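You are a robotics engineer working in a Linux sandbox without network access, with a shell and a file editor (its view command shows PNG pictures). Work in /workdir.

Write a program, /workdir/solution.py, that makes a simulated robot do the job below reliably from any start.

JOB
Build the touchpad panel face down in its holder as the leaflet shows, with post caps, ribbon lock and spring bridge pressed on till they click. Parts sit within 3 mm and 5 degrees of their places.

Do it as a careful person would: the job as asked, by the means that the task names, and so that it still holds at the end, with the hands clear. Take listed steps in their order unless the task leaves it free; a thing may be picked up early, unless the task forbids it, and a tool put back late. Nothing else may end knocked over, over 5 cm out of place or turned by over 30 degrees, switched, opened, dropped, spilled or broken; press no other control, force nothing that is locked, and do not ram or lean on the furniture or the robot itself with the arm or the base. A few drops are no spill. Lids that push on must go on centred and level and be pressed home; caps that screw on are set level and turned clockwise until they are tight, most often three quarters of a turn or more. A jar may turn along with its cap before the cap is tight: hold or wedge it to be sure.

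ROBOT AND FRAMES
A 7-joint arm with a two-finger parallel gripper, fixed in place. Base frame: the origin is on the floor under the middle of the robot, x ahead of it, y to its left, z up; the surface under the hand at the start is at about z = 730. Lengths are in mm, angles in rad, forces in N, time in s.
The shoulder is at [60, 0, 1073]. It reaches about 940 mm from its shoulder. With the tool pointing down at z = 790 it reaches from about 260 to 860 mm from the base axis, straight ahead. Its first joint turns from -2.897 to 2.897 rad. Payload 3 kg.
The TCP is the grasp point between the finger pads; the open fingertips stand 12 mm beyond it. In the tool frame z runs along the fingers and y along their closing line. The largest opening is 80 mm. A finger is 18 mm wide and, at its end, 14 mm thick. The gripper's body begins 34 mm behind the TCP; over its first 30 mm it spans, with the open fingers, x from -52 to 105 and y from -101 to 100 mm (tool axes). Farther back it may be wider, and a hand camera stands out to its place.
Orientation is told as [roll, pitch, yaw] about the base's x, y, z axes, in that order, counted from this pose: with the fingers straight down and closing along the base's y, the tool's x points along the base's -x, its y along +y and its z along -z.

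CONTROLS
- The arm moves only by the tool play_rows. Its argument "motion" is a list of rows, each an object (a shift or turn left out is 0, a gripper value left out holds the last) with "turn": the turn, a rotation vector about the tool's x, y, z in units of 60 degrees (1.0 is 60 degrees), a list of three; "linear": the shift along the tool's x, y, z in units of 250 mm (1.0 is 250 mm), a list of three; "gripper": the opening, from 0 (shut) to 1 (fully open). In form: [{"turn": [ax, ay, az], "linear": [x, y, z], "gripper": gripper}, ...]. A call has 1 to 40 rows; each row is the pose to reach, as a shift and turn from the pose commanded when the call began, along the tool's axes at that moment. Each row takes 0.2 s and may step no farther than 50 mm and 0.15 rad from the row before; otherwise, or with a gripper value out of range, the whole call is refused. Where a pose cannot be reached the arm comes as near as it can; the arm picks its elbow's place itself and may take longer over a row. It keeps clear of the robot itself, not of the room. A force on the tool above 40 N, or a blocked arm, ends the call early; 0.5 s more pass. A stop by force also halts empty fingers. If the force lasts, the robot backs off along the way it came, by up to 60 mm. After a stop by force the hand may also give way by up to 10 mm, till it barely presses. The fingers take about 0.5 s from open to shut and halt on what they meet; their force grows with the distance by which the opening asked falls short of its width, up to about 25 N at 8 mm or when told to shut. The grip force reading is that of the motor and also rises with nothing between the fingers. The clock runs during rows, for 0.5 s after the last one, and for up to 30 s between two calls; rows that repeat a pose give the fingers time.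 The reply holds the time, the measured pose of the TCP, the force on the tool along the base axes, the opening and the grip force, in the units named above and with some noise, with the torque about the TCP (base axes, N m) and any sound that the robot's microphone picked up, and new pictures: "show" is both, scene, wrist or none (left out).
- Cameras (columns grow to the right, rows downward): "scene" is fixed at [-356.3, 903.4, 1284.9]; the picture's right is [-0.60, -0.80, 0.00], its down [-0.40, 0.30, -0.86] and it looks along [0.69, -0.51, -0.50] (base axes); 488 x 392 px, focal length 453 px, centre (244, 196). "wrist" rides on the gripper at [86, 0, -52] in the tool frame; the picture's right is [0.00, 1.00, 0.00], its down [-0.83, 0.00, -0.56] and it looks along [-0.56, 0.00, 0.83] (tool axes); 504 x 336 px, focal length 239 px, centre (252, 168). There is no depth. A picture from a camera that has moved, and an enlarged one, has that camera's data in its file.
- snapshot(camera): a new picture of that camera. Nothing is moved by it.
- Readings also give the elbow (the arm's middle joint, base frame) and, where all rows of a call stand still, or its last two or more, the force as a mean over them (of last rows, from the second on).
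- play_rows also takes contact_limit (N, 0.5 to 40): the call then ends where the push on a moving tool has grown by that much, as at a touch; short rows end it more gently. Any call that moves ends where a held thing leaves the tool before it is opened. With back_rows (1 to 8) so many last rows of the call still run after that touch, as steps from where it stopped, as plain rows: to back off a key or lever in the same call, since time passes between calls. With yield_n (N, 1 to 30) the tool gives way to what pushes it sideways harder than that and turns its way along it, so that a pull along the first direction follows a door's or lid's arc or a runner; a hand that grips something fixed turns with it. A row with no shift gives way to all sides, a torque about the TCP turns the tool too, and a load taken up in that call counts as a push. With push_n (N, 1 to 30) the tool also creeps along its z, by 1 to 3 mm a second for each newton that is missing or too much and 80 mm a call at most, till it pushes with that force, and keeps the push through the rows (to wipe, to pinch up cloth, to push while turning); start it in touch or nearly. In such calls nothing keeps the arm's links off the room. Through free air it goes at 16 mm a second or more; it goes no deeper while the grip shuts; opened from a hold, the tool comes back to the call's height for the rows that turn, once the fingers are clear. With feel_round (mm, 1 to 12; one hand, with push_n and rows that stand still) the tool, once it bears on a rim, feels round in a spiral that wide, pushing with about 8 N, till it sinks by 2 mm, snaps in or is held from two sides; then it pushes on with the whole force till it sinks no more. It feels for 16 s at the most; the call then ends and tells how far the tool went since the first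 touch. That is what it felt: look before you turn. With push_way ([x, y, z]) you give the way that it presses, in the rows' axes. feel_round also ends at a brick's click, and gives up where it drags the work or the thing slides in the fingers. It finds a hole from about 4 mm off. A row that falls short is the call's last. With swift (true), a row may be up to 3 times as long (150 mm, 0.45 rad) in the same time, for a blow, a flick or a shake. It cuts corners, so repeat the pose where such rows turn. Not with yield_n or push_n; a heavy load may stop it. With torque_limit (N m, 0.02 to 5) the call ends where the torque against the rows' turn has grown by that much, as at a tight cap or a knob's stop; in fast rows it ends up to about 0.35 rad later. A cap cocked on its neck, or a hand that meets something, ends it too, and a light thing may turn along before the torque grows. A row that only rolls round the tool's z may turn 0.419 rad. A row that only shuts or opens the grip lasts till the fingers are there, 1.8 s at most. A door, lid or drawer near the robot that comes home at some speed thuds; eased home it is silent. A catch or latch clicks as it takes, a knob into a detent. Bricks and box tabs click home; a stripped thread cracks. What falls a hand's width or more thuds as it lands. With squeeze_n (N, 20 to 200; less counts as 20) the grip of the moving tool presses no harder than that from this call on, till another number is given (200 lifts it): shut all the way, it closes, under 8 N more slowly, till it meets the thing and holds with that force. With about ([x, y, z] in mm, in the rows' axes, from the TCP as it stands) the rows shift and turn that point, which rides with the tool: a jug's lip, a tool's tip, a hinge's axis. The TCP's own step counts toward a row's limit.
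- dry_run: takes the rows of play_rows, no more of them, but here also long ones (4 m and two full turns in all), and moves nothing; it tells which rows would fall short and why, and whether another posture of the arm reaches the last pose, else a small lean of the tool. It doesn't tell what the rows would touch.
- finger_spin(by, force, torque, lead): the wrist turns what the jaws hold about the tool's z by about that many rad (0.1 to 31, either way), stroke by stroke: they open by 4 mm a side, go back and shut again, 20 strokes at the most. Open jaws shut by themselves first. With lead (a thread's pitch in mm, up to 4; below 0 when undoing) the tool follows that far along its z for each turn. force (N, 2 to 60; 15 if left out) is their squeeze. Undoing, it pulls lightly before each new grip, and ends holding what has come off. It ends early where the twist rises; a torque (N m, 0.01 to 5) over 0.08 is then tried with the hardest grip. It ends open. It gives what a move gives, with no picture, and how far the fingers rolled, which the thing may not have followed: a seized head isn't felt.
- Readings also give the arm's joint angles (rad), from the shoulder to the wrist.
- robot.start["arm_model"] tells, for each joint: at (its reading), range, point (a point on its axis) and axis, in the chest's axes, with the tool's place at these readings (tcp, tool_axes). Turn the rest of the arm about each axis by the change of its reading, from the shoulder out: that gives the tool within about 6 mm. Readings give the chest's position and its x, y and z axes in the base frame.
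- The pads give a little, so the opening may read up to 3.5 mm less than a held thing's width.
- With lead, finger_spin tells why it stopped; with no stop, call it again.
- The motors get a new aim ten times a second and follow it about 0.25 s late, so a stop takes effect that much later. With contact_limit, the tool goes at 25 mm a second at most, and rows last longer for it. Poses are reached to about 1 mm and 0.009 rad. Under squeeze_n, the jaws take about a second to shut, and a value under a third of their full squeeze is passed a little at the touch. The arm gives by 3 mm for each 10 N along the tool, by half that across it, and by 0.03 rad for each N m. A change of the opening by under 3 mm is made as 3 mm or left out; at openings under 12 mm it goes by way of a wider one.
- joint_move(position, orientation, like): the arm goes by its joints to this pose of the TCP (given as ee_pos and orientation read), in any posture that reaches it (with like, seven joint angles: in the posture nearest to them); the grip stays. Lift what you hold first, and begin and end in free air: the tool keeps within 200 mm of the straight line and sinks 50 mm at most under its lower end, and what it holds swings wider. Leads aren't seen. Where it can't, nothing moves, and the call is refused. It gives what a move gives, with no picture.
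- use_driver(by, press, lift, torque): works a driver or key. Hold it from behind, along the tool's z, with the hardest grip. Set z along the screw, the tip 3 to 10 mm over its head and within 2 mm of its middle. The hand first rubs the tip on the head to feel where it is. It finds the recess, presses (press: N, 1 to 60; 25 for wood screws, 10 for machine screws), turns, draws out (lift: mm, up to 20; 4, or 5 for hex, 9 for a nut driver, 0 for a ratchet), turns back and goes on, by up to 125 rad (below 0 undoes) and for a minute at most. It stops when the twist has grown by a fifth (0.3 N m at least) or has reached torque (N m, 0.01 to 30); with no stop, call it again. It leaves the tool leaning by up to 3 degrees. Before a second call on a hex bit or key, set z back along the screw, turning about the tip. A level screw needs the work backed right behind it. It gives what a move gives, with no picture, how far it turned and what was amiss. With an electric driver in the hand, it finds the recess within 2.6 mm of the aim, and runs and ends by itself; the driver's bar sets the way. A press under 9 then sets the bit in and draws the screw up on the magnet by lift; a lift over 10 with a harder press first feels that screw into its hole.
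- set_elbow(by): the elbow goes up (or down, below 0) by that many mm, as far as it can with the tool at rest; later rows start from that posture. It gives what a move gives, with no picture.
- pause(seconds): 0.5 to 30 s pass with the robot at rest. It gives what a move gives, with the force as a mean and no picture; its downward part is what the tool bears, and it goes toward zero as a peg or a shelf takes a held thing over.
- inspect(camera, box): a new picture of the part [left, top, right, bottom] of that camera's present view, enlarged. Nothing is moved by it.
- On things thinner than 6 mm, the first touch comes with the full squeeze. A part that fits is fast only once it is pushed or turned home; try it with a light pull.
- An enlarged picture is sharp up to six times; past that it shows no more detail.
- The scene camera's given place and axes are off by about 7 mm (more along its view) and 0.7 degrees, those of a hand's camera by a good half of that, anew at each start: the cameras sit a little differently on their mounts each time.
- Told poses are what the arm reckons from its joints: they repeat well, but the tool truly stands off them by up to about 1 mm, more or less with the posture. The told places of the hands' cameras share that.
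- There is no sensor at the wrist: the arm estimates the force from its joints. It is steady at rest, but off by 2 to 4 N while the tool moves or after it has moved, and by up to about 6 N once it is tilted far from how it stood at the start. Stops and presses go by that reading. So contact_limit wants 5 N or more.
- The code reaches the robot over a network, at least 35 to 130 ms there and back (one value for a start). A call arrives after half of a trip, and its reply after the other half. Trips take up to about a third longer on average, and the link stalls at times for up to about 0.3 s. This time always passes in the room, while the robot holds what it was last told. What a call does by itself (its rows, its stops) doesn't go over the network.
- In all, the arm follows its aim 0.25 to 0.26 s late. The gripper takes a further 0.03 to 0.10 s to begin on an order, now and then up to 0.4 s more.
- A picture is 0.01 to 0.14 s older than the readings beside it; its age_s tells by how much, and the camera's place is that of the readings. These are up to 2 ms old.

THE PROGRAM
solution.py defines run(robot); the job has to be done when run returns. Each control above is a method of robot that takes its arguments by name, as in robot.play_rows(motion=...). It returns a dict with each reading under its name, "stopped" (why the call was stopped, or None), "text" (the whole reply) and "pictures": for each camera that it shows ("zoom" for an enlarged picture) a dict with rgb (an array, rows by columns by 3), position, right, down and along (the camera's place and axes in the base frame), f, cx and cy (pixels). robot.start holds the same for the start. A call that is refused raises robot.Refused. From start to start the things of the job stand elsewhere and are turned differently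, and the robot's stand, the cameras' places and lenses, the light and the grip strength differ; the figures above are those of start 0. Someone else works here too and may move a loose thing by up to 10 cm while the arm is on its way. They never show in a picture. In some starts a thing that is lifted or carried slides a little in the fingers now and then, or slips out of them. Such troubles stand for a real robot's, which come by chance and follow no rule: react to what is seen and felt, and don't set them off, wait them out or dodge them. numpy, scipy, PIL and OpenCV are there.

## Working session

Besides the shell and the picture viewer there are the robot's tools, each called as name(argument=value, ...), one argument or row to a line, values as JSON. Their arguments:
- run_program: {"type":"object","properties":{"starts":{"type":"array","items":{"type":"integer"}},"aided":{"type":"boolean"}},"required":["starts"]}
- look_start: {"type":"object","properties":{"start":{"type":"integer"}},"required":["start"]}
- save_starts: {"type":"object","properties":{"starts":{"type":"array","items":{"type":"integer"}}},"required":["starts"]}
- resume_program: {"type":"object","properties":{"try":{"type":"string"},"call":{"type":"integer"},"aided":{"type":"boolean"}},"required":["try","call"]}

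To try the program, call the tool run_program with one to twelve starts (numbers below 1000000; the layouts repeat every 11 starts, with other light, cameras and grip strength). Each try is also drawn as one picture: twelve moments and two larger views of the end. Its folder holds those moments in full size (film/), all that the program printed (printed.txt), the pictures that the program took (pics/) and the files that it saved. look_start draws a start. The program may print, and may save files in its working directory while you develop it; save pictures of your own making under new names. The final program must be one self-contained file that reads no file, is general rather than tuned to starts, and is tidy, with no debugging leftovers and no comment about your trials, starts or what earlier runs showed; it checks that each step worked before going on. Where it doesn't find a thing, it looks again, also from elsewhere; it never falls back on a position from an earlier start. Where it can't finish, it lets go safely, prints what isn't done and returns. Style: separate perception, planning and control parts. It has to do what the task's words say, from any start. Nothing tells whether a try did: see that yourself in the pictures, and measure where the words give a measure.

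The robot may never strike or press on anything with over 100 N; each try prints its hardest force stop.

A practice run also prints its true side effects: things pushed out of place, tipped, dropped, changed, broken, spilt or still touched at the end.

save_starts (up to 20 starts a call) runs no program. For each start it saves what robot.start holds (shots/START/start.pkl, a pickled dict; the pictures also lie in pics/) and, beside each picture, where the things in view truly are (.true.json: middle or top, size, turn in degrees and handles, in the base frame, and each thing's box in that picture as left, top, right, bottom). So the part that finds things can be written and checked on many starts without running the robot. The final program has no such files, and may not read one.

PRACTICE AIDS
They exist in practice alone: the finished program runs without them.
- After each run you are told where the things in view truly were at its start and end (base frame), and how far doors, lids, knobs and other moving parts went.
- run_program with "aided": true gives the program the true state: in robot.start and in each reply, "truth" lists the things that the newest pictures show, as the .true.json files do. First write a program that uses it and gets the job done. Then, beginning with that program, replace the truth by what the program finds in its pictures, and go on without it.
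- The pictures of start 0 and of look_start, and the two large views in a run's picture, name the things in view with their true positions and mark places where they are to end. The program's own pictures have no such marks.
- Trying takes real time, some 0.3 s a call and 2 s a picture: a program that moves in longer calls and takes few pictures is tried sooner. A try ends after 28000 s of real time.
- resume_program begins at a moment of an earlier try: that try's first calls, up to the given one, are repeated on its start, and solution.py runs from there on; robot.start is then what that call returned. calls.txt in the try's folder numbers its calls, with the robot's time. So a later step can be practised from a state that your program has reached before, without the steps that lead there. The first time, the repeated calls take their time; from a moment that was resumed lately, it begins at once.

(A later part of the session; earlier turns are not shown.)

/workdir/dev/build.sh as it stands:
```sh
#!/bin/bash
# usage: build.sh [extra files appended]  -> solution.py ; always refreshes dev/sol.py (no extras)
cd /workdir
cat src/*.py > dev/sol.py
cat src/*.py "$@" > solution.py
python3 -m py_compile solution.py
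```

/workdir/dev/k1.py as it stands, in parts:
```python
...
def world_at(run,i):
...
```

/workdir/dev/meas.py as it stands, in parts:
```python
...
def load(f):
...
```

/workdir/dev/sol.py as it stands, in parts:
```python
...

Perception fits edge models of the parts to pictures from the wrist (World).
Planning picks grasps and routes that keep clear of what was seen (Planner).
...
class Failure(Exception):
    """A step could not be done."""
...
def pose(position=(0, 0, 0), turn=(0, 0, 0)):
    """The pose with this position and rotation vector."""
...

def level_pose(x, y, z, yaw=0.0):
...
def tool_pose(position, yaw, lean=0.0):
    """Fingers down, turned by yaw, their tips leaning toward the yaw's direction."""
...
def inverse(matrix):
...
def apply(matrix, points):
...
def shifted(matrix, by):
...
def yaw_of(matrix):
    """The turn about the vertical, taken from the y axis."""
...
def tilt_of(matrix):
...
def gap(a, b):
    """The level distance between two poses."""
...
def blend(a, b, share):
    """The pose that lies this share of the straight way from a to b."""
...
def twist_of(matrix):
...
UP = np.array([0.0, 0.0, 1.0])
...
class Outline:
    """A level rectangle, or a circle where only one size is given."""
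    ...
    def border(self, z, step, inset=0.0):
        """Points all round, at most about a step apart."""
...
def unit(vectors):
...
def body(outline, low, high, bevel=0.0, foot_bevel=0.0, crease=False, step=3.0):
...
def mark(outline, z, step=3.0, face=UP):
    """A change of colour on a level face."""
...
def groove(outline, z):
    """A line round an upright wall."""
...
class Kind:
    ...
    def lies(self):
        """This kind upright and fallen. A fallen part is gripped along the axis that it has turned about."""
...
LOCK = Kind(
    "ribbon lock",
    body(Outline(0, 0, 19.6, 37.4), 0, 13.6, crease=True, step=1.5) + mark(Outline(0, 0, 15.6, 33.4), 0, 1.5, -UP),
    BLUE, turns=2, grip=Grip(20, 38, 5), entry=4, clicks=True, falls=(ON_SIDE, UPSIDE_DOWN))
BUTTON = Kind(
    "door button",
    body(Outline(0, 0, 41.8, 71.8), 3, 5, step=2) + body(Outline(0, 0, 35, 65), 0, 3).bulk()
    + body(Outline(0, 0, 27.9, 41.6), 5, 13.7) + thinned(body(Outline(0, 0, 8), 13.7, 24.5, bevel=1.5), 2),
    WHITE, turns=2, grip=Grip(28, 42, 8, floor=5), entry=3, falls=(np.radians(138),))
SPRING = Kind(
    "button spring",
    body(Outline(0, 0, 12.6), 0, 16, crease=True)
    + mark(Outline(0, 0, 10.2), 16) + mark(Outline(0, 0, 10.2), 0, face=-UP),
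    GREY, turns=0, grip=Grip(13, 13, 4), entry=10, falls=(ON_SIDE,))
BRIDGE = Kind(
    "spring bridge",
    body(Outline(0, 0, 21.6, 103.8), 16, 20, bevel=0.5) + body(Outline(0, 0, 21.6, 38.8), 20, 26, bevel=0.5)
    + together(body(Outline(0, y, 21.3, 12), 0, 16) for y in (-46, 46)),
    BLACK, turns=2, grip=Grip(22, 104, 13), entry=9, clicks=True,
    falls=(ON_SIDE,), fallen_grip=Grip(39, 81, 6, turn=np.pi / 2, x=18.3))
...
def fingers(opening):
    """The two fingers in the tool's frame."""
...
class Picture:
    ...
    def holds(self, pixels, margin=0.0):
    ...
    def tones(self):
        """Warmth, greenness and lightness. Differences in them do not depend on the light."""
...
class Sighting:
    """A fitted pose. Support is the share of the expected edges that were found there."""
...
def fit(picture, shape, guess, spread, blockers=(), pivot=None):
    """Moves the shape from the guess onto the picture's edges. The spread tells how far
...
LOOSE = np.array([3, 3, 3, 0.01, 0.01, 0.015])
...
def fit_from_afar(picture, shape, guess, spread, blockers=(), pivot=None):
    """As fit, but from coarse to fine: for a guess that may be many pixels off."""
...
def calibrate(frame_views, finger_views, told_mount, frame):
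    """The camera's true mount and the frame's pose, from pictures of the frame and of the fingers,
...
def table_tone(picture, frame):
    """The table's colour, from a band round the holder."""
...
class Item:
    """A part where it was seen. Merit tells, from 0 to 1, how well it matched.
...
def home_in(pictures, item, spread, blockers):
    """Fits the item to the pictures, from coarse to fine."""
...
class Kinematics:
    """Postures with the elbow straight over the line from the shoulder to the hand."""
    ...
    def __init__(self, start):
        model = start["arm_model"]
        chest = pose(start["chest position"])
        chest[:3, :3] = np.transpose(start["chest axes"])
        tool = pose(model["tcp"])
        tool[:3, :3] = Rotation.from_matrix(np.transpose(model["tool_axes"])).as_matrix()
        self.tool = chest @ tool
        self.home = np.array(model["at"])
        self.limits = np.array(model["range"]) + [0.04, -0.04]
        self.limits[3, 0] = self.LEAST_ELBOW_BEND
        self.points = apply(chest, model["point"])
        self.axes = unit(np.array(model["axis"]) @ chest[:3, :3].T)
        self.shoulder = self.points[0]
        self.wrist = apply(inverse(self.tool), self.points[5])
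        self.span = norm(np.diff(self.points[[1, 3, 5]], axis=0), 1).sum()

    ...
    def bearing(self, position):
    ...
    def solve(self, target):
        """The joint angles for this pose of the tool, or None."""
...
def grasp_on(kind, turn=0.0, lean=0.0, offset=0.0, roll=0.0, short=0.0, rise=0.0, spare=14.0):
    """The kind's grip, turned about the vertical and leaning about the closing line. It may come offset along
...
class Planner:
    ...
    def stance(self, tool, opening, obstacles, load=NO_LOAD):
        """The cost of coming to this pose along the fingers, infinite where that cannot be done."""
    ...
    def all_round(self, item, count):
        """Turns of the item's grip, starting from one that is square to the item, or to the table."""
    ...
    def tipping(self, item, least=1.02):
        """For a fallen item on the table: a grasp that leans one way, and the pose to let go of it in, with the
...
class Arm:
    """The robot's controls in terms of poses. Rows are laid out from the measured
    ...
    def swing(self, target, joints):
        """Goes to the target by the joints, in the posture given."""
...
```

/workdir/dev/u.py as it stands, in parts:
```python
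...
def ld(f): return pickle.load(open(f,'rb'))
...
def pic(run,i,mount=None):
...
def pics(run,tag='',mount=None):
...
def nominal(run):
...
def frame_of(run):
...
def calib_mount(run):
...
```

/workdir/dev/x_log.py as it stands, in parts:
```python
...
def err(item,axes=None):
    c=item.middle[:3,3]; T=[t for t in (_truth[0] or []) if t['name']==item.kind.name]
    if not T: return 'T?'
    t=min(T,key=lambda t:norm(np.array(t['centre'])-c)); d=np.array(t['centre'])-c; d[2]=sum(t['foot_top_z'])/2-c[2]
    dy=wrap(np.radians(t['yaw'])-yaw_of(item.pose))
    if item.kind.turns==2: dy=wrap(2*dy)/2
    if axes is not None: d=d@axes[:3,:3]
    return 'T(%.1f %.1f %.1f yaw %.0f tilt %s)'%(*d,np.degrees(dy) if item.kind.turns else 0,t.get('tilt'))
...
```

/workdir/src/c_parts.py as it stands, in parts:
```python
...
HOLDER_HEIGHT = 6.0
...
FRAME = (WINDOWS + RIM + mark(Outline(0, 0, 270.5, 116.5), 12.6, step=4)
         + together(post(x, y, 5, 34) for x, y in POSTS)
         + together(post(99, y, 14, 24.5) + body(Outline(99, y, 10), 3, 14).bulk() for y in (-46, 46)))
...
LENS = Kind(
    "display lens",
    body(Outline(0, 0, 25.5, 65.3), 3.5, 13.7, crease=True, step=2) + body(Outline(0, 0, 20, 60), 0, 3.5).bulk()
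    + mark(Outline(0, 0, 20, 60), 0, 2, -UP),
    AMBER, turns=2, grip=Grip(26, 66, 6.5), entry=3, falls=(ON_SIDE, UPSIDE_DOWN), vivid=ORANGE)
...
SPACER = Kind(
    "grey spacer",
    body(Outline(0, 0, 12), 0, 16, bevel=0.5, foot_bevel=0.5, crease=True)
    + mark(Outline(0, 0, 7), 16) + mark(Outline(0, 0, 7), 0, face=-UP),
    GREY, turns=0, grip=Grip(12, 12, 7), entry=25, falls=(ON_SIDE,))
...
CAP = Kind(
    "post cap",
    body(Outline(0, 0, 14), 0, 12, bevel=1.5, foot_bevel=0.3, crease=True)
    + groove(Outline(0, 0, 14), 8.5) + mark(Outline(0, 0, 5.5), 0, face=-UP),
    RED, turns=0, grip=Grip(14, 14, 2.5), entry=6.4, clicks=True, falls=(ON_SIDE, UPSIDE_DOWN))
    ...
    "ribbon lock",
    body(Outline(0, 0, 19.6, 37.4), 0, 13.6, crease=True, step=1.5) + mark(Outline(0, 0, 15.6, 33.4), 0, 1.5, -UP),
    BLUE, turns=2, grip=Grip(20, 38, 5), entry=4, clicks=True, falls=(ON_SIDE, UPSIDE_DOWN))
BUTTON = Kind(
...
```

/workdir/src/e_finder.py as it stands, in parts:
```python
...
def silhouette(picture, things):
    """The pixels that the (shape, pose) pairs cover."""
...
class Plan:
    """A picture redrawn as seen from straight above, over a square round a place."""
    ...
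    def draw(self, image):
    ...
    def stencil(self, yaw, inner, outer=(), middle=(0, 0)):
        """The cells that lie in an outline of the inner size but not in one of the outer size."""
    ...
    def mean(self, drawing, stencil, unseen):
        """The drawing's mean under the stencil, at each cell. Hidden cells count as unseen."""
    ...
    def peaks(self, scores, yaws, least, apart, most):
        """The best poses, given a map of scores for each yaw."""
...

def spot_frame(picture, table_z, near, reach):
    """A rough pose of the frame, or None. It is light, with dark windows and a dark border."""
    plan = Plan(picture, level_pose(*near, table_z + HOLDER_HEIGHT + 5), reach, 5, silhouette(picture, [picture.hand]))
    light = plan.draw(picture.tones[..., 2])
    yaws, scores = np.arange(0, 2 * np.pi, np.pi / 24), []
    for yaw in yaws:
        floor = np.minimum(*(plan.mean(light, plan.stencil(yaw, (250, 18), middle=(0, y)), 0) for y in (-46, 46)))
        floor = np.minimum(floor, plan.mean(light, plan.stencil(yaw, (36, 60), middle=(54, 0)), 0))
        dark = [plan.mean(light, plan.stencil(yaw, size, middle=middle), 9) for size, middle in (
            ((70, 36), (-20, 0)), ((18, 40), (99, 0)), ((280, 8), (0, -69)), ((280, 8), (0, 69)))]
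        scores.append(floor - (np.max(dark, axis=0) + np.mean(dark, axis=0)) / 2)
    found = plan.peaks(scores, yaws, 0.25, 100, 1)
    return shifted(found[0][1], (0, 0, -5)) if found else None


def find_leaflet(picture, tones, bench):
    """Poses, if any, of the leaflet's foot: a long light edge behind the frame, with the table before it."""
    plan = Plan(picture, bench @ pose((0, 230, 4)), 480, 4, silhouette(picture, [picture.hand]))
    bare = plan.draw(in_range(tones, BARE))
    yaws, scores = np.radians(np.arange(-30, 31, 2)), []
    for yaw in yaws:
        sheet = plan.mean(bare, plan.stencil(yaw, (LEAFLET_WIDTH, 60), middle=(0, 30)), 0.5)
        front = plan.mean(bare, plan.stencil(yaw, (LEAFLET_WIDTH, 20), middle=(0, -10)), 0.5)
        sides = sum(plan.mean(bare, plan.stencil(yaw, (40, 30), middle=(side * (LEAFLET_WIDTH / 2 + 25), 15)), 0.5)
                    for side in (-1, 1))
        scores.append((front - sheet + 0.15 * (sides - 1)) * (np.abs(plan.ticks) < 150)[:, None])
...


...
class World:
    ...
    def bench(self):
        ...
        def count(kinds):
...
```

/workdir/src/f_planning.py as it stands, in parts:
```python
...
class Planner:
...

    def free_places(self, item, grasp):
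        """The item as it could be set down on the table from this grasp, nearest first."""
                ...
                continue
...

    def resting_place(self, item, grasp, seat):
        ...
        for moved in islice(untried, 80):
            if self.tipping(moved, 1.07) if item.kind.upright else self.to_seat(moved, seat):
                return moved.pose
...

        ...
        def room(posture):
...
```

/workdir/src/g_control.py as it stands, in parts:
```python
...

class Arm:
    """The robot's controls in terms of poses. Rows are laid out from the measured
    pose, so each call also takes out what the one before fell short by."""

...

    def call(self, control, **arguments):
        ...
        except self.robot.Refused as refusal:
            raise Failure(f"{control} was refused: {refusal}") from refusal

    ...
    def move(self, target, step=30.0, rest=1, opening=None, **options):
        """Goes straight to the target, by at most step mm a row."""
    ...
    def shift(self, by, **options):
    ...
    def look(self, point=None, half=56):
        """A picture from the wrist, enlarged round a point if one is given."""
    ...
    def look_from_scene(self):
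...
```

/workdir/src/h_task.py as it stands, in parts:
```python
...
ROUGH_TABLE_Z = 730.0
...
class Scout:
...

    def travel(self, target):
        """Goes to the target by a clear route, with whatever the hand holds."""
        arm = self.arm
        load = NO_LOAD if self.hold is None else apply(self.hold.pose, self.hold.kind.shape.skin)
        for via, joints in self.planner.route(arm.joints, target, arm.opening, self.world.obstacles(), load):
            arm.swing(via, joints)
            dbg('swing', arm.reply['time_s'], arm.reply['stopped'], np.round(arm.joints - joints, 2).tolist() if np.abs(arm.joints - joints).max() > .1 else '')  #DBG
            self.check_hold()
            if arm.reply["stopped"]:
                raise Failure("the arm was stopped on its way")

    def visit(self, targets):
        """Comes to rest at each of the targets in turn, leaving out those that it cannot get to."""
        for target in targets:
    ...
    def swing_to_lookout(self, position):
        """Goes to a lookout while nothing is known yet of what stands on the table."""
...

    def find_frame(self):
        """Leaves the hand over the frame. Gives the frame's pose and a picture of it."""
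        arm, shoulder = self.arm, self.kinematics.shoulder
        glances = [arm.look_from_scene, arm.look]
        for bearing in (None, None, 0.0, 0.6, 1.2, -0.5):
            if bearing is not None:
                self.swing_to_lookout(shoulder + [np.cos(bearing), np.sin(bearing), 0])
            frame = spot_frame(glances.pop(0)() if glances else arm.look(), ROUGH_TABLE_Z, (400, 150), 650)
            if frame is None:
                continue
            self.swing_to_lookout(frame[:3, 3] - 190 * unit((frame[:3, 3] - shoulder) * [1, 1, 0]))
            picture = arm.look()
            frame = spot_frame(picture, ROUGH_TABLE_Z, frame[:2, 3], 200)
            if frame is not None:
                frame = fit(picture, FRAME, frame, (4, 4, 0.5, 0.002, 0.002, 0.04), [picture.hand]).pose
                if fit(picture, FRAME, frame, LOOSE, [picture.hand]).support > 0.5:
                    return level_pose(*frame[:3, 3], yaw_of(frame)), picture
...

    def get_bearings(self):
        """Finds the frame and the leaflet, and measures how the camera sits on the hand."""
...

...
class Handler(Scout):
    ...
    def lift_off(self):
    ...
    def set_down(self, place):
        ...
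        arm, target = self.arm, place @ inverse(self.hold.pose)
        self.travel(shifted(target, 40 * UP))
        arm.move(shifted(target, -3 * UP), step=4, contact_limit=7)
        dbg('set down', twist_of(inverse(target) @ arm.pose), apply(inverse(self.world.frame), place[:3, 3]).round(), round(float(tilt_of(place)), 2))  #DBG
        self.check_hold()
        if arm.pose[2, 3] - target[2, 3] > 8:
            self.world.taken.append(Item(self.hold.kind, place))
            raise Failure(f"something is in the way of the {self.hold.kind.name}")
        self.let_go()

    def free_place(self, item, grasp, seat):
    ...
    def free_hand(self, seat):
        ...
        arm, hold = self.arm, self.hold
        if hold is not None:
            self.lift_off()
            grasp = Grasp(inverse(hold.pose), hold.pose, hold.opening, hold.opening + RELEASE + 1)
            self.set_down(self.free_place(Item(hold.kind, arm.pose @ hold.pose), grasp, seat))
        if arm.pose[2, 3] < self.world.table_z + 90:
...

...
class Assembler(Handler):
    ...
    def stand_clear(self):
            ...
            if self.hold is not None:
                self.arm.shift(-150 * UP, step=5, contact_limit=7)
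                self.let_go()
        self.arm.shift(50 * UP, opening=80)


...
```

```bash
cd /workdir/dev; cat > r8.py <<'EOF'
from u import *
Q=[]
for f in glob.glob('/workdir/runs/0[23]*/d/*.pkl'):
    if not any(k in f for k in ('027','028','030')): continue
    d=ld(f); Q.append((d['q'],f,d['tag']))
q=np.array([a for a,_,_ in Q]); print(len(q)); print(np.percentile(q,[0,0.2,1,5,50,95,99,100],axis=0))
for a,f,t in sorted(Q,key=lambda x:x[0][5])[:15]: print(a,f[14:],t)
EOF
timeout 500 python3 r8.py
cat > /workdir/solution.py <<EOF
$(cat /workdir/src/*.py)

def dbg(*a): pass
def run(robot):
    np.set_printoptions(precision=2,suppress=True)
    st=dict(robot.start); st['pictures']=robot.snapshot(camera='wrist')['pictures']
    st.setdefault('arm_model',$(python3 -c "import pickle;print(repr(pickle.load(open('/workdir/shots/0/start.pkl','rb'))['arm_model']))"))
    class P:
        start=st
        def __getattr__(s,k): return getattr(robot,k)
    arm=Arm(P()); K=Kinematics(st); a=arm.pose; qa=arm.joints; print(qa)
    b=np.array($(python3 -c "import pickle;print(pickle.load(open('/tmp/b.pkl','rb'))[0].tolist())"))
    b=shifted(b,15*UP)
    def go(T,q,name):
        try: arm.swing(T,q); print(name,'ok',q,arm.joints); return True
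        except Failure as f: print(name,'REFUSED',q,str(f)[22:70]); return False
    for s in (1,.9,.8,.7,.6,.5,.3):
        T=blend(a,b,s); q=K.solve(T)
        if go(T,q,s): break
    go(b,K.solve(b),'then b')
    for lean in (-.6,-.5,-.4,-.3,-.2,0):
        T=b@pose(turn=(0,0,0)); T=tool_pose(b[:3,3]+20*UP,K.bearing(b[:3,3]),-lean); q=K.solve(T)
        if q is None: print(lean,None); continue
        go(T,q,lean)
    go(b,K.solve(b),'then b')
EOF
python3 -m py_compile /workdir/solution.py
```

```text
6506
[[-0.545 -1.225 -0.531  0.565 -0.272 -0.082 -3.225]
 [-0.445 -0.435 -0.232  0.744 -0.094  0.063 -3.115]
 [-0.367 -0.329 -0.194  0.934 -0.056  0.154 -2.955]
 [-0.056 -0.129 -0.033  1.127 -0.038  0.291 -1.325]
 [ 0.707  0.447  0.01   2.096 -0.007  0.702 -0.67 ]
 [ 1.276  0.949  0.059  2.641  0.016  1.04   0.806]
 [ 1.485  1.145  0.084  2.745  0.03   1.22   1.632]
 [ 1.709  1.412  0.433  2.967  2.244  1.644  1.901]]
[ 0.805  0.328 -0.009  2.899 -0.021 -0.082  0.035] 027_start83/d/065.pkl grey spacer gripped
[ 0.66   0.368 -0.01   2.789 -0.03  -0.021 -0.098] 030_start119/d/138.pkl button spring gripped
[ 0.726  0.379 -0.01   2.772 -0.028 -0.007 -0.038] 030_start121/d/096.pkl post cap gripped
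[ 1.237  0.368 -0.003  2.752 -0.017  0.017 -0.066] 030_start116/d/036.pkl grey spacer gripped
[ 1.248  0.368 -0.014  2.752 -0.012  0.017 -0.068] 030_start94/d/056.pkl grey spacer gripped
[ 0.035  0.604 -0.002  2.115 -0.033  0.023  0.03 ] 027_start83/d/128.pkl spring bridge table
[ 0.71   0.38   0.016  2.717 -0.044  0.042 -0.023] 030_start94/d/066.pkl grey spacer gripped
[ 0.976  0.394  0.003  2.693 -0.007  0.054  0.248] 028_start99/d/213.pkl ribbon lock gripped
[ 1.122  0.389 -0.01   2.695  0.01   0.056 -0.735] 021_start66/d/027.pkl grey spacer gripped
[ 1.098  0.389  0.007  2.691  0.003  0.058 -0.74 ] 030_start121/d/058.pkl grey spacer gripped
[ 1.114  0.389 -0.005  2.693 -0.003  0.058 -0.723] 029_start110/d/027.pkl grey spacer gripped
[ 1.056  0.414  0.     2.665 -0.016  0.061  0.023] 030_start94/d/102.pkl post cap gripped
[ 1.084  0.387  0.009  2.693 -0.072  0.061 -0.935] 028_start99/d/041.pkl grey spacer gripped
[ 0.684  0.415  0.014  2.662 -0.033  0.063 -0.052] 028_start100/d/066.pkl post cap gripped
[ 0.703  0.415  0.002  2.662 -0.009  0.065 -0.072] 030_start100/d/082.pkl post cap gripped
```

resume_program(
  try="030_start116",
  call=404,
)

```text
start 116: the program ran to its end; ended at 650 s after 15 calls; force stops 0; side effects: pan cap3 is still touched; picture: runs/031_start116/film.png
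truly, at the start (base frame, mm): display lens middle [333.0, 573.0, 737.0], turned -5.0 degrees; touchpad middle [641.0, 178.0, 745.0], turned -132.0 degrees; backing plate middle [238.0, 684.0, 736.0], turned 69.0 degrees; circuit board middle [80.0, 473.0, 742.0], turned 125.0 degrees; grey spacer middle [406.0, 532.0, 738.0], turned -61.0 degrees; grey spacer middle [182.0, 349.0, 738.0], turned -89.0 degrees; grey spacer middle [280.0, 228.0, 738.0], turned 75.0 degrees; grey spacer middle [324.0, 248.0, 738.0], turned 26.0 degrees; door button middle [528.0, 197.0, 742.0], turned 128.0 degrees; post cap middle [502.0, -23.0, 736.0], turned 32.0 degrees; post cap middle [555.0, -12.0, 736.0], turned -20.0 degrees; post cap middle [320.0, 311.0, 736.0], turned -157.0 degrees; post cap middle [482.0, 36.0, 736.0], turned 27.0 degrees; ribbon lock middle [822.0, 294.0, 737.0], turned 123.0 degrees; spring bridge middle [731.0, 0.0, 743.0], turned 92.0 degrees; panel frame middle [420.0, 363.0, 753.0], turned -45.0 degrees
truly, at the end (base frame, mm): display lens middle [352.0, 431.0, 743.0], turned -45.0 degrees; touchpad middle [406.0, 376.0, 752.0], turned -45.0 degrees; backing plate middle [394.0, 389.0, 750.0], turned -45.0 degrees; circuit board middle [395.0, 388.0, 773.0], turned -45.0 degrees; grey spacer middle [304.0, 418.0, 753.0], turned -69.0 degrees; grey spacer middle [365.0, 479.0, 753.0], turned -24.0 degrees; grey spacer middle [485.0, 359.0, 753.0], turned 70.0 degrees; grey spacer middle [424.0, 297.0, 753.0], turned 25.0 degrees; door button middle [528.0, 197.0, 742.0], turned 128.0 degrees; button spring middle [778.0, 58.0, 738.0], turned 172.0 degrees; post cap middle [365.0, 479.0, 770.0], turned 77.0 degrees; post cap middle [424.0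, 298.0, 770.0], turned 25.0 degrees; post cap middle [304.0, 418.0, 770.0], turned 23.0 degrees; post cap middle [450.0, 195.0, 792.0], turned 60.0 degrees; ribbon lock middle [822.0, 294.0, 737.0], turned 123.0 degrees; spring bridge middle [731.0, 0.0, 743.0], turned 92.0 degrees
[ 0.69  0.29 -0.02  2.49  2.26  0.09 -2.12]
1 REFUSED [ 0.49  0.34  0.    2.79  0.07 -0.39 -0.  ] : it found no way there; nothing moved
0.9 REFUSED [ 0.47  0.34  0.    2.79  0.01 -0.39  0.03] : it found no way there; nothing moved
0.8 REFUSED [ 0.46  0.34  0.    2.8  -0.05 -0.39  0.06] : it found no way there; nothing moved
0.7 REFUSED [ 0.45  0.34  0.    2.8  -0.1  -0.39  0.09] : it found no way there; nothing moved
0.6 REFUSED [ 0.43  0.34  0.    2.8  -0.15 -0.4   0.11] : it found no way there; nothing moved
0.5 REFUSED [ 0.42  0.34  0.    2.8  -0.21 -0.4   0.14] : it found no way there; nothing moved
0.3 ok [ 0.64  0.32  0.    2.45  2.39  0.04 -2.25] [ 0.62  0.32  0.02  2.44  2.41  0.03 -2.28]
then b REFUSED [ 0.49  0.34  0.    2.79  0.07 -0.39 -0.  ] : it found no way there; nothing moved
-0.6 None
-0.5 REFUSED [ 0.46  0.31  0.    2.84 -0.   -0.51  0.  ] : it found no way there; nothing moved
-0.4 REFUSED [ 0.46  0.26  0.    2.81 -0.   -0.33  0.  ] : it found no way there; nothing moved
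-0.3 REFUSED [ 0.46  0.22  0.    2.78 -0.   -0.15  0.  ] : it found no way there; nothing moved
-0.2 ok [ 0.46  0.2   0.    2.73  0.    0.01 -0.  ] [ 0.46  0.2   0.01  2.73  0.02  0.01 -0.02]
0 ok [ 0.46  0.19  0.    2.62 -0.    0.33 -0.  ] [ 0.47  0.19 -0.01  2.62  0.01  0.33 -0.01]
then b ok [ 0.49  0.34  0.    2.79  0.07 -0.39 -0.  ] [ 0.5   0.34 -0.02  2.79  0.05 -0.39  0.01]
```

```bash
cd /workdir/dev; cat > r9.py <<'EOF'
from k1 import *
def mk(z,mark_=True):
    s=body(Outline(0, 0, 19.6, 37.4), 0, 13.6, crease=True, step=1.5) + mark(Outline(0, 0, 15.6, 33.4), 0, 1.5, -UP)
    return s+groove(Outline(0,0,19.6,37.4),z) if z else s
run='030_start91'
for i,(x,y) in ((153,(110,-171)),(159,(109,-169)),(165,(106,-168))):
    W,pl,p=world_at(run,i); P=[pic(run,i),pic(run,i+1)]
    W.table=table_tone(pic(run,1,p.d['mount']),W.frame)
    t=[t for t in p.d['truth'] or P[1].d['truth'] if t['name']=='ribbon lock'][0]
    for z in (0,10.8,11.2,11.6,12):
        kind=replace(LOCK,shape=mk(z)).lies[1]; row=[]
        for end in (0,np.pi):
            best=None
            for yaw in np.radians([t['yaw'],t['yaw']+90]):
                base=level_pose(*t['centre'][:2],W.table_z,yaw+end)
                s=home_in(P,Item(kind,base@kind.lie),np.array((1.3,1.3,.3,.005,.005,.12)),[])
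                best=s if best is None or s.support>best.support else best
            up=best.pose[:3,2]@unit((P[0].eye-best.pose[:3,3])*[1,1,0])
            row.append('%.2f n%d top-to-cam %.1f'%(best.support,best.count,up))
        print(i,z,row)
print('upright')
for run in ['029_start%d'%k for k in range(102,110)]:
    for tg in ('ribbon lock table','ribbon lock placed'):
        p=pics(run,tg)[-1]; t=[t for t in p.d['truth'] if t['name']=='ribbon lock'][0]
        g=level_pose(*t['centre'][:2],t['foot_top_z'][0],np.radians(t['yaw']))
        print(run,tg,['%.2f'%max(fit(p,mk(z),g@level_pose(0,0,0,e),(1,1,1,.01,.01,.02),[p.hand]).support for e in (0,np.pi/2)) for z in (0,10.8,11.2,11.6,12)])
EOF
python3 r9.py
```

```text
153 0 ['0.83 n290 top-to-cam 1.0', '0.82 n290 top-to-cam -0.9']
153 10.8 ['0.75 n328 top-to-cam 1.0', '0.85 n328 top-to-cam -0.9']
153 11.2 ['0.76 n328 top-to-cam 1.0', '0.82 n328 top-to-cam -0.9']
153 11.6 ['0.77 n328 top-to-cam 1.0', '0.81 n328 top-to-cam -0.9']
153 12 ['0.76 n328 top-to-cam 1.0', '0.77 n328 top-to-cam -0.9']
159 0 ['0.89 n290 top-to-cam 1.0', '0.86 n290 top-to-cam -0.9']
159 10.8 ['0.80 n328 top-to-cam 1.0', '0.86 n328 top-to-cam -0.9']
159 11.2 ['0.80 n328 top-to-cam 1.0', '0.82 n328 top-to-cam -0.9']
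159 11.6 ['0.80 n328 top-to-cam 1.0', '0.85 n328 top-to-cam -0.9']
159 12 ['0.80 n328 top-to-cam 1.0', '0.80 n328 top-to-cam -0.9']
165 0 ['0.87 n290 top-to-cam 1.0', '0.85 n290 top-to-cam -0.9']
165 10.8 ['0.78 n328 top-to-cam 1.0', '0.90 n328 top-to-cam -0.9']
165 11.2 ['0.80 n328 top-to-cam 1.0', '0.84 n328 top-to-cam -0.9']
165 11.6 ['0.80 n328 top-to-cam 1.0', '0.81 n328 top-to-cam -0.9']
165 12 ['0.79 n328 top-to-cam 1.0', '0.79 n328 top-to-cam -0.9']
upright
029_start102 ribbon lock table ['0.89', '0.89', '0.88', '0.89', '0.89']
029_start102 ribbon lock placed ['0.89', '0.89', '0.89', '0.89', '0.89']
029_start103 ribbon lock table ['0.73', '0.73', '0.75', '0.77', '0.77']
029_start103 ribbon lock placed ['0.94', '0.95', '0.93', '0.93', '0.95']
029_start104 ribbon lock table ['0.94', '0.94', '0.94', '0.95', '0.94']
029_start104 ribbon lock placed ['1.00', '0.98', '1.00', '1.00', '1.00']
029_start105 ribbon lock table ['0.85', '0.86', '0.86', '0.86', '0.87']
029_start105 ribbon lock placed ['0.96', '0.95', '0.96', '0.96', '0.96']
029_start106 ribbon lock table ['0.96', '0.96', '0.97', '0.92', '0.83']
029_start106 ribbon lock placed ['0.95', '0.91', '0.96', '0.96', '0.95']
029_start107 ribbon lock table ['0.86', '0.85', '0.87', '0.86', '0.85']
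029_start107 ribbon lock placed ['1.00', '0.97', '1.00', '1.00', '1.00']
029_start108 ribbon lock table ['0.81', '0.82', '0.83', '0.82', '0.81']
029_start108 ribbon lock placed ['0.83', '0.82', '0.82', '0.82', '0.84']
029_start109 ribbon lock table ['0.79', '0.81', '0.80', '0.80', '0.76']
029_start109 ribbon lock placed ['1.00', '1.00', '1.00', '1.00', '1.00']
```

```bash
cd /workdir; cp -r src dev/src_030; python3 - <<'EOF'
import re
def sub(f,a,b):
    s=open(f).read(); assert s.count(a)==1,(f,a,s.count(a)); open(f,'w').write(s.replace(a,b))
sub('src/c_parts.py','''    body(Outline(0, 0, 19.6, 37.4), 0, 13.6, crease=True, step=1.5) + mark(Outline(0, 0, 15.6, 33.4), 0, 1.5, -UP),
''','''    body(Outline(0, 0, 19.6, 37.4), 0, 13.6, crease=True, step=1.5)
    + groove(Outline(0, 0, 19.6, 37.4), 10.8) + mark(Outline(0, 0, 15.6, 33.4), 0, 1.5, -UP),
''')
s=open('src/e_finder.py').read()
a=s.index('def spot_frame'); b=s.index('def find_leaflet')
s=s[:a]+'''def spot_frame(picture, table_z):
    """The likeliest sighting of the frame, wherever the arm reaches. It is light, with dark windows and border."""
    def patches(yaw, *outlines):
        return [plan.mean(light, plan.stencil(yaw, size, middle=(x, y)), 0) for x, y, *size in outlines]

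    plan = Plan(picture, level_pose(400, 150, table_z + 11), 700, 5, silhouette(picture, [picture.hand]))
    light = plan.draw(picture.tones[..., 2] - np.median(picture.tones[..., 2]))
    yaws, scores = np.arange(0, 2 * np.pi, np.pi / 24), []
    for yaw in yaws:
        floor = patches(yaw, (0, -46, 250, 18), (0, 46, 250, 18), (54, 0, 36, 60))
        dark = patches(yaw, (-20, 0, 70, 36), (99, 0, 18, 40), (0, -69, 280, 8), (0, 69, 280, 8))
        scores.append(np.min(floor, axis=0) + np.mean(floor, axis=0) - np.max(dark, axis=0) - np.mean(dark, axis=0))
    sightings = [Sighting(plan.place)]
    for _, guess in plan.peaks(scores, yaws, 0.4, 40, 4):
        guess = shifted(guess, (HOLDER_HEIGHT - 11) * UP)
        guess = fit_from_afar(picture, FRAME, guess, (9, 9, 3, 0.005, 0.005, 0.06), [picture.hand]).pose
        sightings.append(fit(picture, FRAME, guess, LOOSE, [picture.hand]))
    return max(sightings, key=lambda seen: seen.support)


'''+s[b:]
open('src/e_finder.py','w').write(s)

s=open('src/h_task.py').read()
a=s.index('    def find_frame'); b=s.index('    def get_bearings')
s=s[:a]+'''    def find_frame(self):
        """Leaves the hand over the frame. Gives the frame's pose and a picture of it."""
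        arm, shoulder = self.arm, self.kinematics.shoulder
        glances = [spot_frame(picture, ROUGH_TABLE_Z) for picture in (arm.look_from_scene(), arm.look())]
        seen = max(glances, key=lambda seen: seen.support)
        for bearing in (0.4, 1.0, -0.2, 1.6, -0.8, 0.4):
            aim = seen.pose[:3, 3] if seen.support > 0.55 else apply(level_pose(*shoulder, bearing), (560, 0, 0))
            self.swing_to_lookout(aim - 190 * unit((aim - shoulder) * [1, 1, 0]))
            picture = arm.look()
            seen = spot_frame(picture, ROUGH_TABLE_Z)
            dbg('spotted', twist_of(seen.pose), round(seen.support, 2), seen.count)  #DBG
            if seen.support > 0.7 and gap(seen.pose, pose(aim)) < 90:
                return level_pose(*seen.pose[:3, 3], yaw_of(seen.pose)), picture
        raise Failure("the frame was not found")

'''+s[b:]
open('src/h_task.py','w').write(s)

sub('src/h_task.py','''    def travel(self, target):
        """Goes to the target by a clear route, with whatever the hand holds."""
        arm = self.arm
''','''    def travel(self, target):
        """Goes to the target with whatever the hand holds. The arm may refuse to go
        from one crooked posture to another; the hand is then first set upright."""
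        try:
            self.follow_route(target)
        except Refusal:
            dbg('REFUSED', self.arm.joints)  #DBG
            self.follow_route(tool_pose(self.arm.pose[:3, 3] + 40 * UP, yaw_of(self.arm.pose)))
            self.follow_route(target)

    def follow_route(self, target):
        arm = self.arm
''')
sub('src/h_task.py','''        self.travel(shifted(target, 40 * UP))
        arm.move(shifted(target, -3 * UP), step=4, contact_limit=7)
''','''        self.world.taken.append(Item(self.hold.kind, place))  # till the place has proved good
        self.travel(shifted(target, 40 * UP))
        arm.move(shifted(target, -3 * UP), step=4, contact_limit=7)
''')
sub('src/h_task.py','''            self.world.taken.append(Item(self.hold.kind, place))
            raise Failure(f"something is in the way of the {self.hold.kind.name}")
''','''            raise Failure(f"something is in the way of the {self.hold.kind.name}")
        self.world.taken.pop()
''')
sub('src/h_task.py','''        if hold is not None:
            self.lift_off()
            grasp =''','''        if hold is not None:
            if arm.pose[2, 3] < self.world.table_z + 100:
                self.lift_off()
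            grasp =''')
sub('src/h_task.py','''                self.arm.shift(-150 * UP, step=5, contact_limit=7)
''','''                self.arm.shift((self.world.table_z - self.arm.pose[2, 3]) * UP, step=5, contact_limit=7)
''')
sub('src/g_control.py','''class Arm:
''','''class Refusal(Failure):
    """The robot would not carry out a call."""


class Arm:
''')
sub('src/g_control.py','''raise Failure(f"{control} was refused''','''raise Refusal(f"{control} was refused''')
EOF
cd dev; cat > r10.py <<'EOF'
from k1 import *
def tipping2(self, item, least=1.02):
    kind, obstacles = item.kind, self.world.obstacles(but=item)
    plans = [(least, None, None)]
    for turn in self.all_round(item, 2 if kind.turns else 8):
        grasps = [grasp_on(kind, turn, lean) for lean in np.arange(-19, 20) * 0.05]
        for order in (grasps, grasps[::-1]):
            first = next((grasp for grasp in order if self.stance(item.pose @ grasp.tool, grasp.opening, obstacles) < 8),None)
            if first is None: continue
            for last in order[::-1]:
                tipped = item.pose @ last.tool @ first.held
                tipped = shifted(tipped, (self.world.table_z - apply(tipped, kind.shape.skin)[:, 2].min()) * UP)
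                if self.stance(tipped@inverse(first.held), first.opening, obstacles)<8:
                    plans.append((tilt_of(item.pose) - tilt_of(tipped), first, tipped)); break
    return max(plans, key=lambda plan: plan[0])
W,pl,p=world_at('030_start94',141)
for kind in (LOCK.lies[2],LOCK.lies[1],LENS.lies[2],CAP.lies[2],SPACER.lies[1]):
  for xy in ((220,60),(260,-60),(100,-160),(-250,0)):
    row=[]
    for yaw in (0,.8,1.57,2.4):
        it=Item(kind,W.bench@level_pose(*xy,0,yaw)@kind.lie); r=pl.tipping(it,0); t=time.time(); r2=tipping2(pl,it,0)
        row.append('%.2f>%.2f'%(tilt_of(it.pose)-tilt_of(r[1]) if r else 0,r2[0]))
    print(kind.name,round(tilt_of(kind.lie),2),xy,row,round(time.time()-t,2))
for run in ['029_start%d'%k for k in range(102,114)]:
    T=frame_of(run); s=spot_frame(pic(run,1),730); print(twist_of(inverse(T)@s.pose),round(s.support,2))
EOF
python3 r10.py
```

```text
ribbon lock 3.14 (220, 60) ['1.10>1.20', '1.10>1.20', '1.05>1.10', '1.10>1.15'] 0.22
ribbon lock 3.14 (260, -60) ['1.10>1.20', '0.95>1.20', '1.10>1.20', '1.10>1.20'] 0.2
ribbon lock 3.14 (100, -160) ['1.10>1.20', '1.10>1.20', '1.10>1.20', '1.10>1.20'] 0.22
ribbon lock 3.14 (-250, 0) ['1.05>1.15', '1.10>1.20', '1.10>1.20', '1.10>1.20'] 0.26
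ribbon lock 1.57 (220, 60) ['1.10>1.10', '1.10>1.15', '1.05>1.10', '1.10>1.15'] 0.22
ribbon lock 1.57 (260, -60) ['1.10>1.15', '0.95>1.20', '1.10>1.20', '1.10>1.20'] 0.2
ribbon lock 1.57 (100, -160) ['1.10>1.15', '1.10>1.15', '1.10>1.20', '1.10>1.20'] 0.22
ribbon lock 1.57 (-250, 0) ['1.05>1.10', '1.10>1.15', '1.10>1.20', '1.10>1.20'] 0.28
display lens 3.14 (220, 60) ['1.10>1.20', '1.10>1.25', '1.05>1.15', '1.10>1.20'] 0.21
display lens 3.14 (260, -60) ['1.10>1.25', '0.95>1.25', '1.10>1.25', '1.10>1.25'] 0.19
display lens 3.14 (100, -160) ['1.10>1.25', '1.10>1.25', '1.10>1.25', '1.10>1.25'] 0.21
display lens 3.14 (-250, 0) ['1.05>1.20', '1.10>1.25', '1.10>1.25', '1.10>1.20'] 0.26
post cap 3.14 (220, 60) ['1.10>1.20', '1.10>1.20', '1.10>1.20', '1.10>1.20'] 0.91
post cap 3.14 (260, -60) ['1.10>1.20', '1.10>1.20', '1.10>1.20', '1.10>1.20'] 0.87
post cap 3.14 (100, -160) ['1.10>1.20', '1.10>1.20', '1.10>1.20', '1.10>1.20'] 1.02
post cap 3.14 (-250, 0) ['1.10>1.20', '1.10>1.20', '1.10>1.20', '1.10>1.20'] 0.87
grey spacer 1.57 (220, 60) ['1.10>1.15', '1.10>1.15', '1.05>1.10', '1.10>1.15'] 0.23
grey spacer 1.57 (260, -60) ['1.10>1.15', '0.95>1.20', '1.10>1.20', '1.10>1.20'] 0.21
grey spacer 1.57 (100, -160) ['1.10>1.15', '1.10>1.15', '1.10>1.20', '1.10>1.20'] 0.23
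grey spacer 1.57 (-250, 0) ['1.05>1.10', '1.10>1.15', '1.10>1.20', '1.10>1.20'] 0.28
[ 4.736 -0.695  6.652  0.012  0.    -0.003] 0.91
[ 0.848 -4.011  4.558  0.009  0.001 -0.001] 0.91
[ 4.206 -1.775  1.191  0.002  0.002 -0.014] 0.9
[ 4.065 -0.95   7.375  0.01   0.002  0.003] 0.91
[ 3.618 -0.268  3.391  0.006 -0.004  0.007] 0.9
[ 1.542 -0.98  -3.07   0.005 -0.001 -0.009] 0.92
[-3.432 -0.762  4.63   0.007  0.004 -0.002] 0.91
[-2.606 -4.796 -2.069  0.     0.     0.005] 0.93
[ 0.493  5.73  -2.276  0.009  0.001  0.003] 0.89
[ 4.741  3.812  1.655  0.011  0.    -0.003] 0.93
[-2.085 -5.006  5.448  0.003  0.005  0.001] 0.9
[-5.372  6.011 -2.137  0.004 -0.001  0.001] 0.91
```

```bash
cd /workdir; python3 - <<'EOF'
s=open('src/f_planning.py').read()
a=s.index('    def tipping'); b=s.index('    def free_places')
s=s[:a]+'''    def tipping(self, item, margin=0.0):
        """For a fallen item on the table: a grasp that leans one way, and the pose to let go of it in, with the
        hand leaning the other way. From there it drops over toward upright. None where there is no room."""
        def has_room(place, grasp):
            return self.stance(place @ inverse(grasp.held), grasp.opening, obstacles) < 8

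        def grounded(place):
            return shifted(place, (self.world.table_z - apply(place, kind.shape.skin)[:, 2].min()) * UP)

        kind, obstacles = item.kind, self.world.obstacles(but=item)
        plans = [(margin + (1.12 if tilt_of(item.pose) > 3 else 1.02), None, None)]
        for turn, way in product(self.all_round(item, 2 if kind.turns else 8), (0.05, -0.05)):
            grasps = [grasp_on(kind, turn, lean) for lean in way * np.arange(-17, 18)]
            for first in islice((grasp for grasp in grasps if has_room(item.pose, grasp)), 1):
                places = (grounded(item.pose @ last.tool @ first.held) for last in grasps[::-1])
                tipped = next((place for place in places if has_room(place, first)), item.pose)
                plans.append((tilt_of(item.pose) - tilt_of(tipped), first, tipped))
        _, grasp, tipped = max(plans, key=lambda plan: plan[0])
        return None if grasp is None else (grasp, tipped)

'''+s[b:]
s=s.replace("self.tipping(moved, 1.07)","self.tipping(moved, 0.05)")
open('src/f_planning.py','w').write(s)
EOF
cd dev; cat > r11.py <<'EOF'
from k1 import *
W,pl,p=world_at('030_start94',141)
for kind in (LOCK.lies[2],LOCK.lies[1],LENS.lies[2],CAP.lies[2],CAP.lies[1],SPACER.lies[1],SPRING.lies[1],BUTTON.lies[1],BRIDGE.lies[1]):
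  for xy in ((220,60),(100,-160),(-250,0)):
    row=[]
    for yaw in (0,.8,1.57,2.4):
        it=Item(kind,W.bench@level_pose(*xy,0,yaw)@kind.lie); t=time.time(); r=pl.tipping(it,-1)
        if r:
            T=r[1]@inverse(r[0].held); low=apply(T,fingers(round(r[0].width)).skin)[:,2].min()-W.table_z
            T0=it.pose@r[0].tool; low0=apply(T0,fingers(round(r[0].width)).skin)[:,2].min()-W.table_z
        row.append('%.2f(%.1f %.1f)'%(tilt_of(it.pose)-tilt_of(r[1]),low0,low) if r else '-')
    print(kind.name,round(tilt_of(kind.lie),2),xy,row,round(time.time()-t,2))
for run in ['029_start%d'%k for k in range(102,114)]+['030_start%d'%k for k in (114,115,116,117,119,120,121)]:
    T=frame_of(run); s=spot_frame(pic(run,1),730); P=pics(run,'cal'); 
    m,F,ok=calibrate(P[:-1],P[-2:],nominal(run),level_pose(*s.pose[:3,3],yaw_of(s.pose)))
    print(run,len(P),twist_of(inverse(T)@F).round(2),twist_of(inverse(calib_mount(run))@m).round(3),ok)
EOF
timeout 560 python3 r11.py
```

```text
ribbon lock 3.14 (220, 60) ['1.20(0.7 4.9)', '1.20(0.9 2.2)', '1.10(0.8 5.3)', '1.15(0.7 5.1)'] 0.18
ribbon lock 3.14 (100, -160) ['1.20(0.9 2.2)', '1.20(0.9 2.2)', '1.20(0.7 4.9)', '1.20(0.7 4.9)'] 0.18
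ribbon lock 3.14 (-250, 0) ['1.15(1.1 2.4)', '1.20(0.9 2.2)', '1.20(0.9 2.2)', '1.20(0.7 4.9)'] 0.22
ribbon lock 1.57 (220, 60) ['1.10(2.0 0.7)', '1.15(2.0 0.3)', '1.10(0.8 2.7)', '1.15(0.7 2.4)'] 0.18
ribbon lock 1.57 (100, -160) ['1.15(2.0 0.3)', '1.15(2.0 0.3)', '1.20(0.7 2.1)', '1.20(0.7 2.1)'] 0.18
ribbon lock 1.57 (-250, 0) ['1.10(2.4 0.6)', '1.15(2.0 0.3)', '1.20(0.7 2.1)', '1.20(0.7 2.1)'] 0.22
display lens 3.14 (220, 60) ['1.20(0.9 5.0)', '1.20(0.9 5.0)', '1.15(0.8 7.5)', '1.20(0.7 7.3)'] 0.17
display lens 3.14 (100, -160) ['1.20(0.9 5.0)', '1.20(0.9 5.0)', '1.20(0.7 7.6)', '1.20(0.7 7.6)'] 0.18
display lens 3.14 (-250, 0) ['1.15(1.1 5.0)', '1.20(0.9 5.0)', '1.20(0.9 5.0)', '1.20(0.7 7.6)'] 0.22
post cap 3.14 (220, 60) ['1.20(0.7 2.3)', '1.20(0.7 2.3)', '1.20(0.7 2.3)', '1.20(0.7 2.3)'] 0.75
post cap 3.14 (100, -160) ['1.20(0.7 2.3)', '1.20(0.7 2.3)', '1.20(0.7 2.3)', '1.20(0.7 2.3)'] 0.83
post cap 3.14 (-250, 0) ['1.20(0.7 2.3)', '1.20(0.7 2.3)', '1.20(0.7 2.3)', '1.20(0.7 2.3)'] 0.69
post cap 1.57 (220, 60) ['1.10(0.9 -0.5)', '1.15(0.9 -0.9)', '1.10(0.8 1.9)', '1.10(0.7 2.3)'] 0.18
post cap 1.57 (100, -160) ['1.15(0.9 -0.9)', '1.15(0.9 -0.9)', '1.15(0.7 2.0)', '1.15(0.7 2.0)'] 0.19
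post cap 1.57 (-250, 0) ['1.10(1.1 -0.7)', '1.15(0.9 -0.9)', '1.15(0.9 -0.9)', '1.15(0.7 2.0)'] 0.23
grey spacer 1.57 (220, 60) ['1.15(0.9 0.9)', '1.15(0.9 0.9)', '1.10(0.8 3.7)', '1.15(0.7 3.5)'] 0.17
grey spacer 1.57 (100, -160) ['1.15(0.9 0.9)', '1.15(0.9 0.9)', '1.20(0.7 3.2)', '1.20(0.7 3.2)'] 0.18
grey spacer 1.57 (-250, 0) ['1.10(1.1 1.0)', '1.15(0.9 0.9)', '1.20(0.7 3.2)', '1.20(0.7 3.2)'] 0.22
button spring 1.57 (220, 60) ['1.15(0.9 0.9)', '1.15(0.9 0.9)', '1.10(0.8 3.7)', '1.15(0.7 3.5)'] 0.17
button spring 1.57 (100, -160) ['1.15(0.9 0.9)', '1.15(0.9 0.9)', '1.20(0.7 3.2)', '1.20(0.7 3.2)'] 0.18
button spring 1.57 (-250, 0) ['1.10(1.1 1.0)', '1.15(0.9 0.9)', '1.20(0.7 3.2)', '1.20(0.7 3.2)'] 0.22
door button 2.41 (220, 60) ['1.30(7.9 9.0)', '1.30(7.9 9.0)', '1.15(6.7 11.4)', '1.25(6.4 10.9)'] 0.16
door button 2.41 (100, -160) ['1.30(7.9 9.0)', '1.30(7.9 9.0)', '1.30(6.3 10.6)', '1.30(6.3 10.6)'] 0.16
door button 2.41 (-250, 0) ['1.20(8.5 9.6)', '1.30(7.9 9.0)', '1.30(7.9 9.0)', '1.30(6.3 10.6)'] 0.21
spring bridge 1.57 (220, 60) ['1.30(1.9 24.9)', '1.25(3.9 23.4)', '1.20(2.8 24.3)', '1.30(2.4 24.1)'] 0.17
spring bridge 1.57 (100, -160) ['1.25(3.9 23.4)', '1.25(3.9 23.4)', '1.35(2.2 23.9)', '1.40(1.9 23.9)'] 0.19
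spring bridge 1.57 (-250, 0) ['1.15(4.6 23.3)', '1.25(3.9 23.4)', '1.30(2.1 24.6)', '1.40(2.1 23.7)'] 0.22
029_start102 5 [ 0.01  0.02  0.02  0.    0.   -0.  ] [ 0.009  0.003 -0.008 -0.    -0.     0.   ] True
029_start103 5 [-0.13 -0.05 -0.36  0.    0.    0.  ] [-0.106  0.01   0.021  0.     0.    -0.001] True
029_start104 5 [-0.02  0.   -0.04  0.    0.   -0.  ] [ 0.007  0.001 -0.001  0.    -0.     0.   ] True
029_start105 5 [ 0.   -0.    0.03  0.    0.   -0.  ] [ 0.001  0.007  0.     0.    -0.     0.   ] True
029_start106 5 [ 0.02  0.02 -0.01  0.    0.   -0.  ] [ 0.004 -0.004  0.001 -0.    -0.     0.   ] True
029_start107 5 [ 0.02 -0.01  0.04  0.    0.    0.  ] [ 0.024  0.009 -0.02  -0.    -0.     0.   ] True
029_start108 5 [-0.   -0.03 -0.04  0.    0.    0.  ] [-0.042 -0.016  0.019 -0.     0.    -0.   ] True
029_start109 5 [-0.01  0.   -0.04  0.    0.    0.  ] [-0.001 -0.     0.    -0.     0.    -0.   ] True
029_start110 5 [0.   0.04 0.03 0.   0.   0.  ] [ 0.006 -0.002  0.003  0.    -0.     0.   ] True
029_start111 5 [0.02 0.04 0.   0.   0.   0.  ] [-0.056 -0.012  0.004 -0.     0.    -0.   ] True
029_start112 5 [-0.01 -0.04 -0.    0.    0.    0.  ] [-0.    -0.002  0.001 -0.     0.    -0.   ] True
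029_start113 5 [ 0.22  0.03 -0.12  0.    0.   -0.  ] [-0.027  0.011 -0.035  0.     0.001  0.001] True
030_start114 5 [ 0.07  0.01 -0.05  0.    0.   -0.  ] [ 0.222  0.08  -0.103  0.    -0.001  0.002] True
030_start115 5 [-0.    0.04  0.02  0.    0.   -0.  ] [ 0.003  0.001  0.002  0.    -0.    -0.   ] True
030_start116 5 [-0.01  0.05  0.04  0.    0.    0.  ] [-0.009 -0.001 -0.    -0.     0.    -0.   ] True
030_start117 5 [ 0.06 -0.   -0.01  0.    0.    0.  ] [ 0.012 -0.007  0.    -0.    -0.     0.   ] True
030_start119 5 [ 0.02 -0.02  0.02  0.    0.    0.  ] [-0.004 -0.004  0.008 -0.     0.    -0.   ] True
030_start120 5 [-0.02 -0.03  0.01  0.    0.    0.  ] [-0.001 -0.003 -0.    -0.     0.    -0.   ] True
030_start121 5 [-0.01  0.04  0.    0.    0.   -0.  ] [ 0.001 -0.001 -0.001 -0.    -0.    -0.   ] True
```

```bash
cd /workdir; dev/build.sh dev/x_log.py dev/x_drop.py
```

```text
(no output)
```

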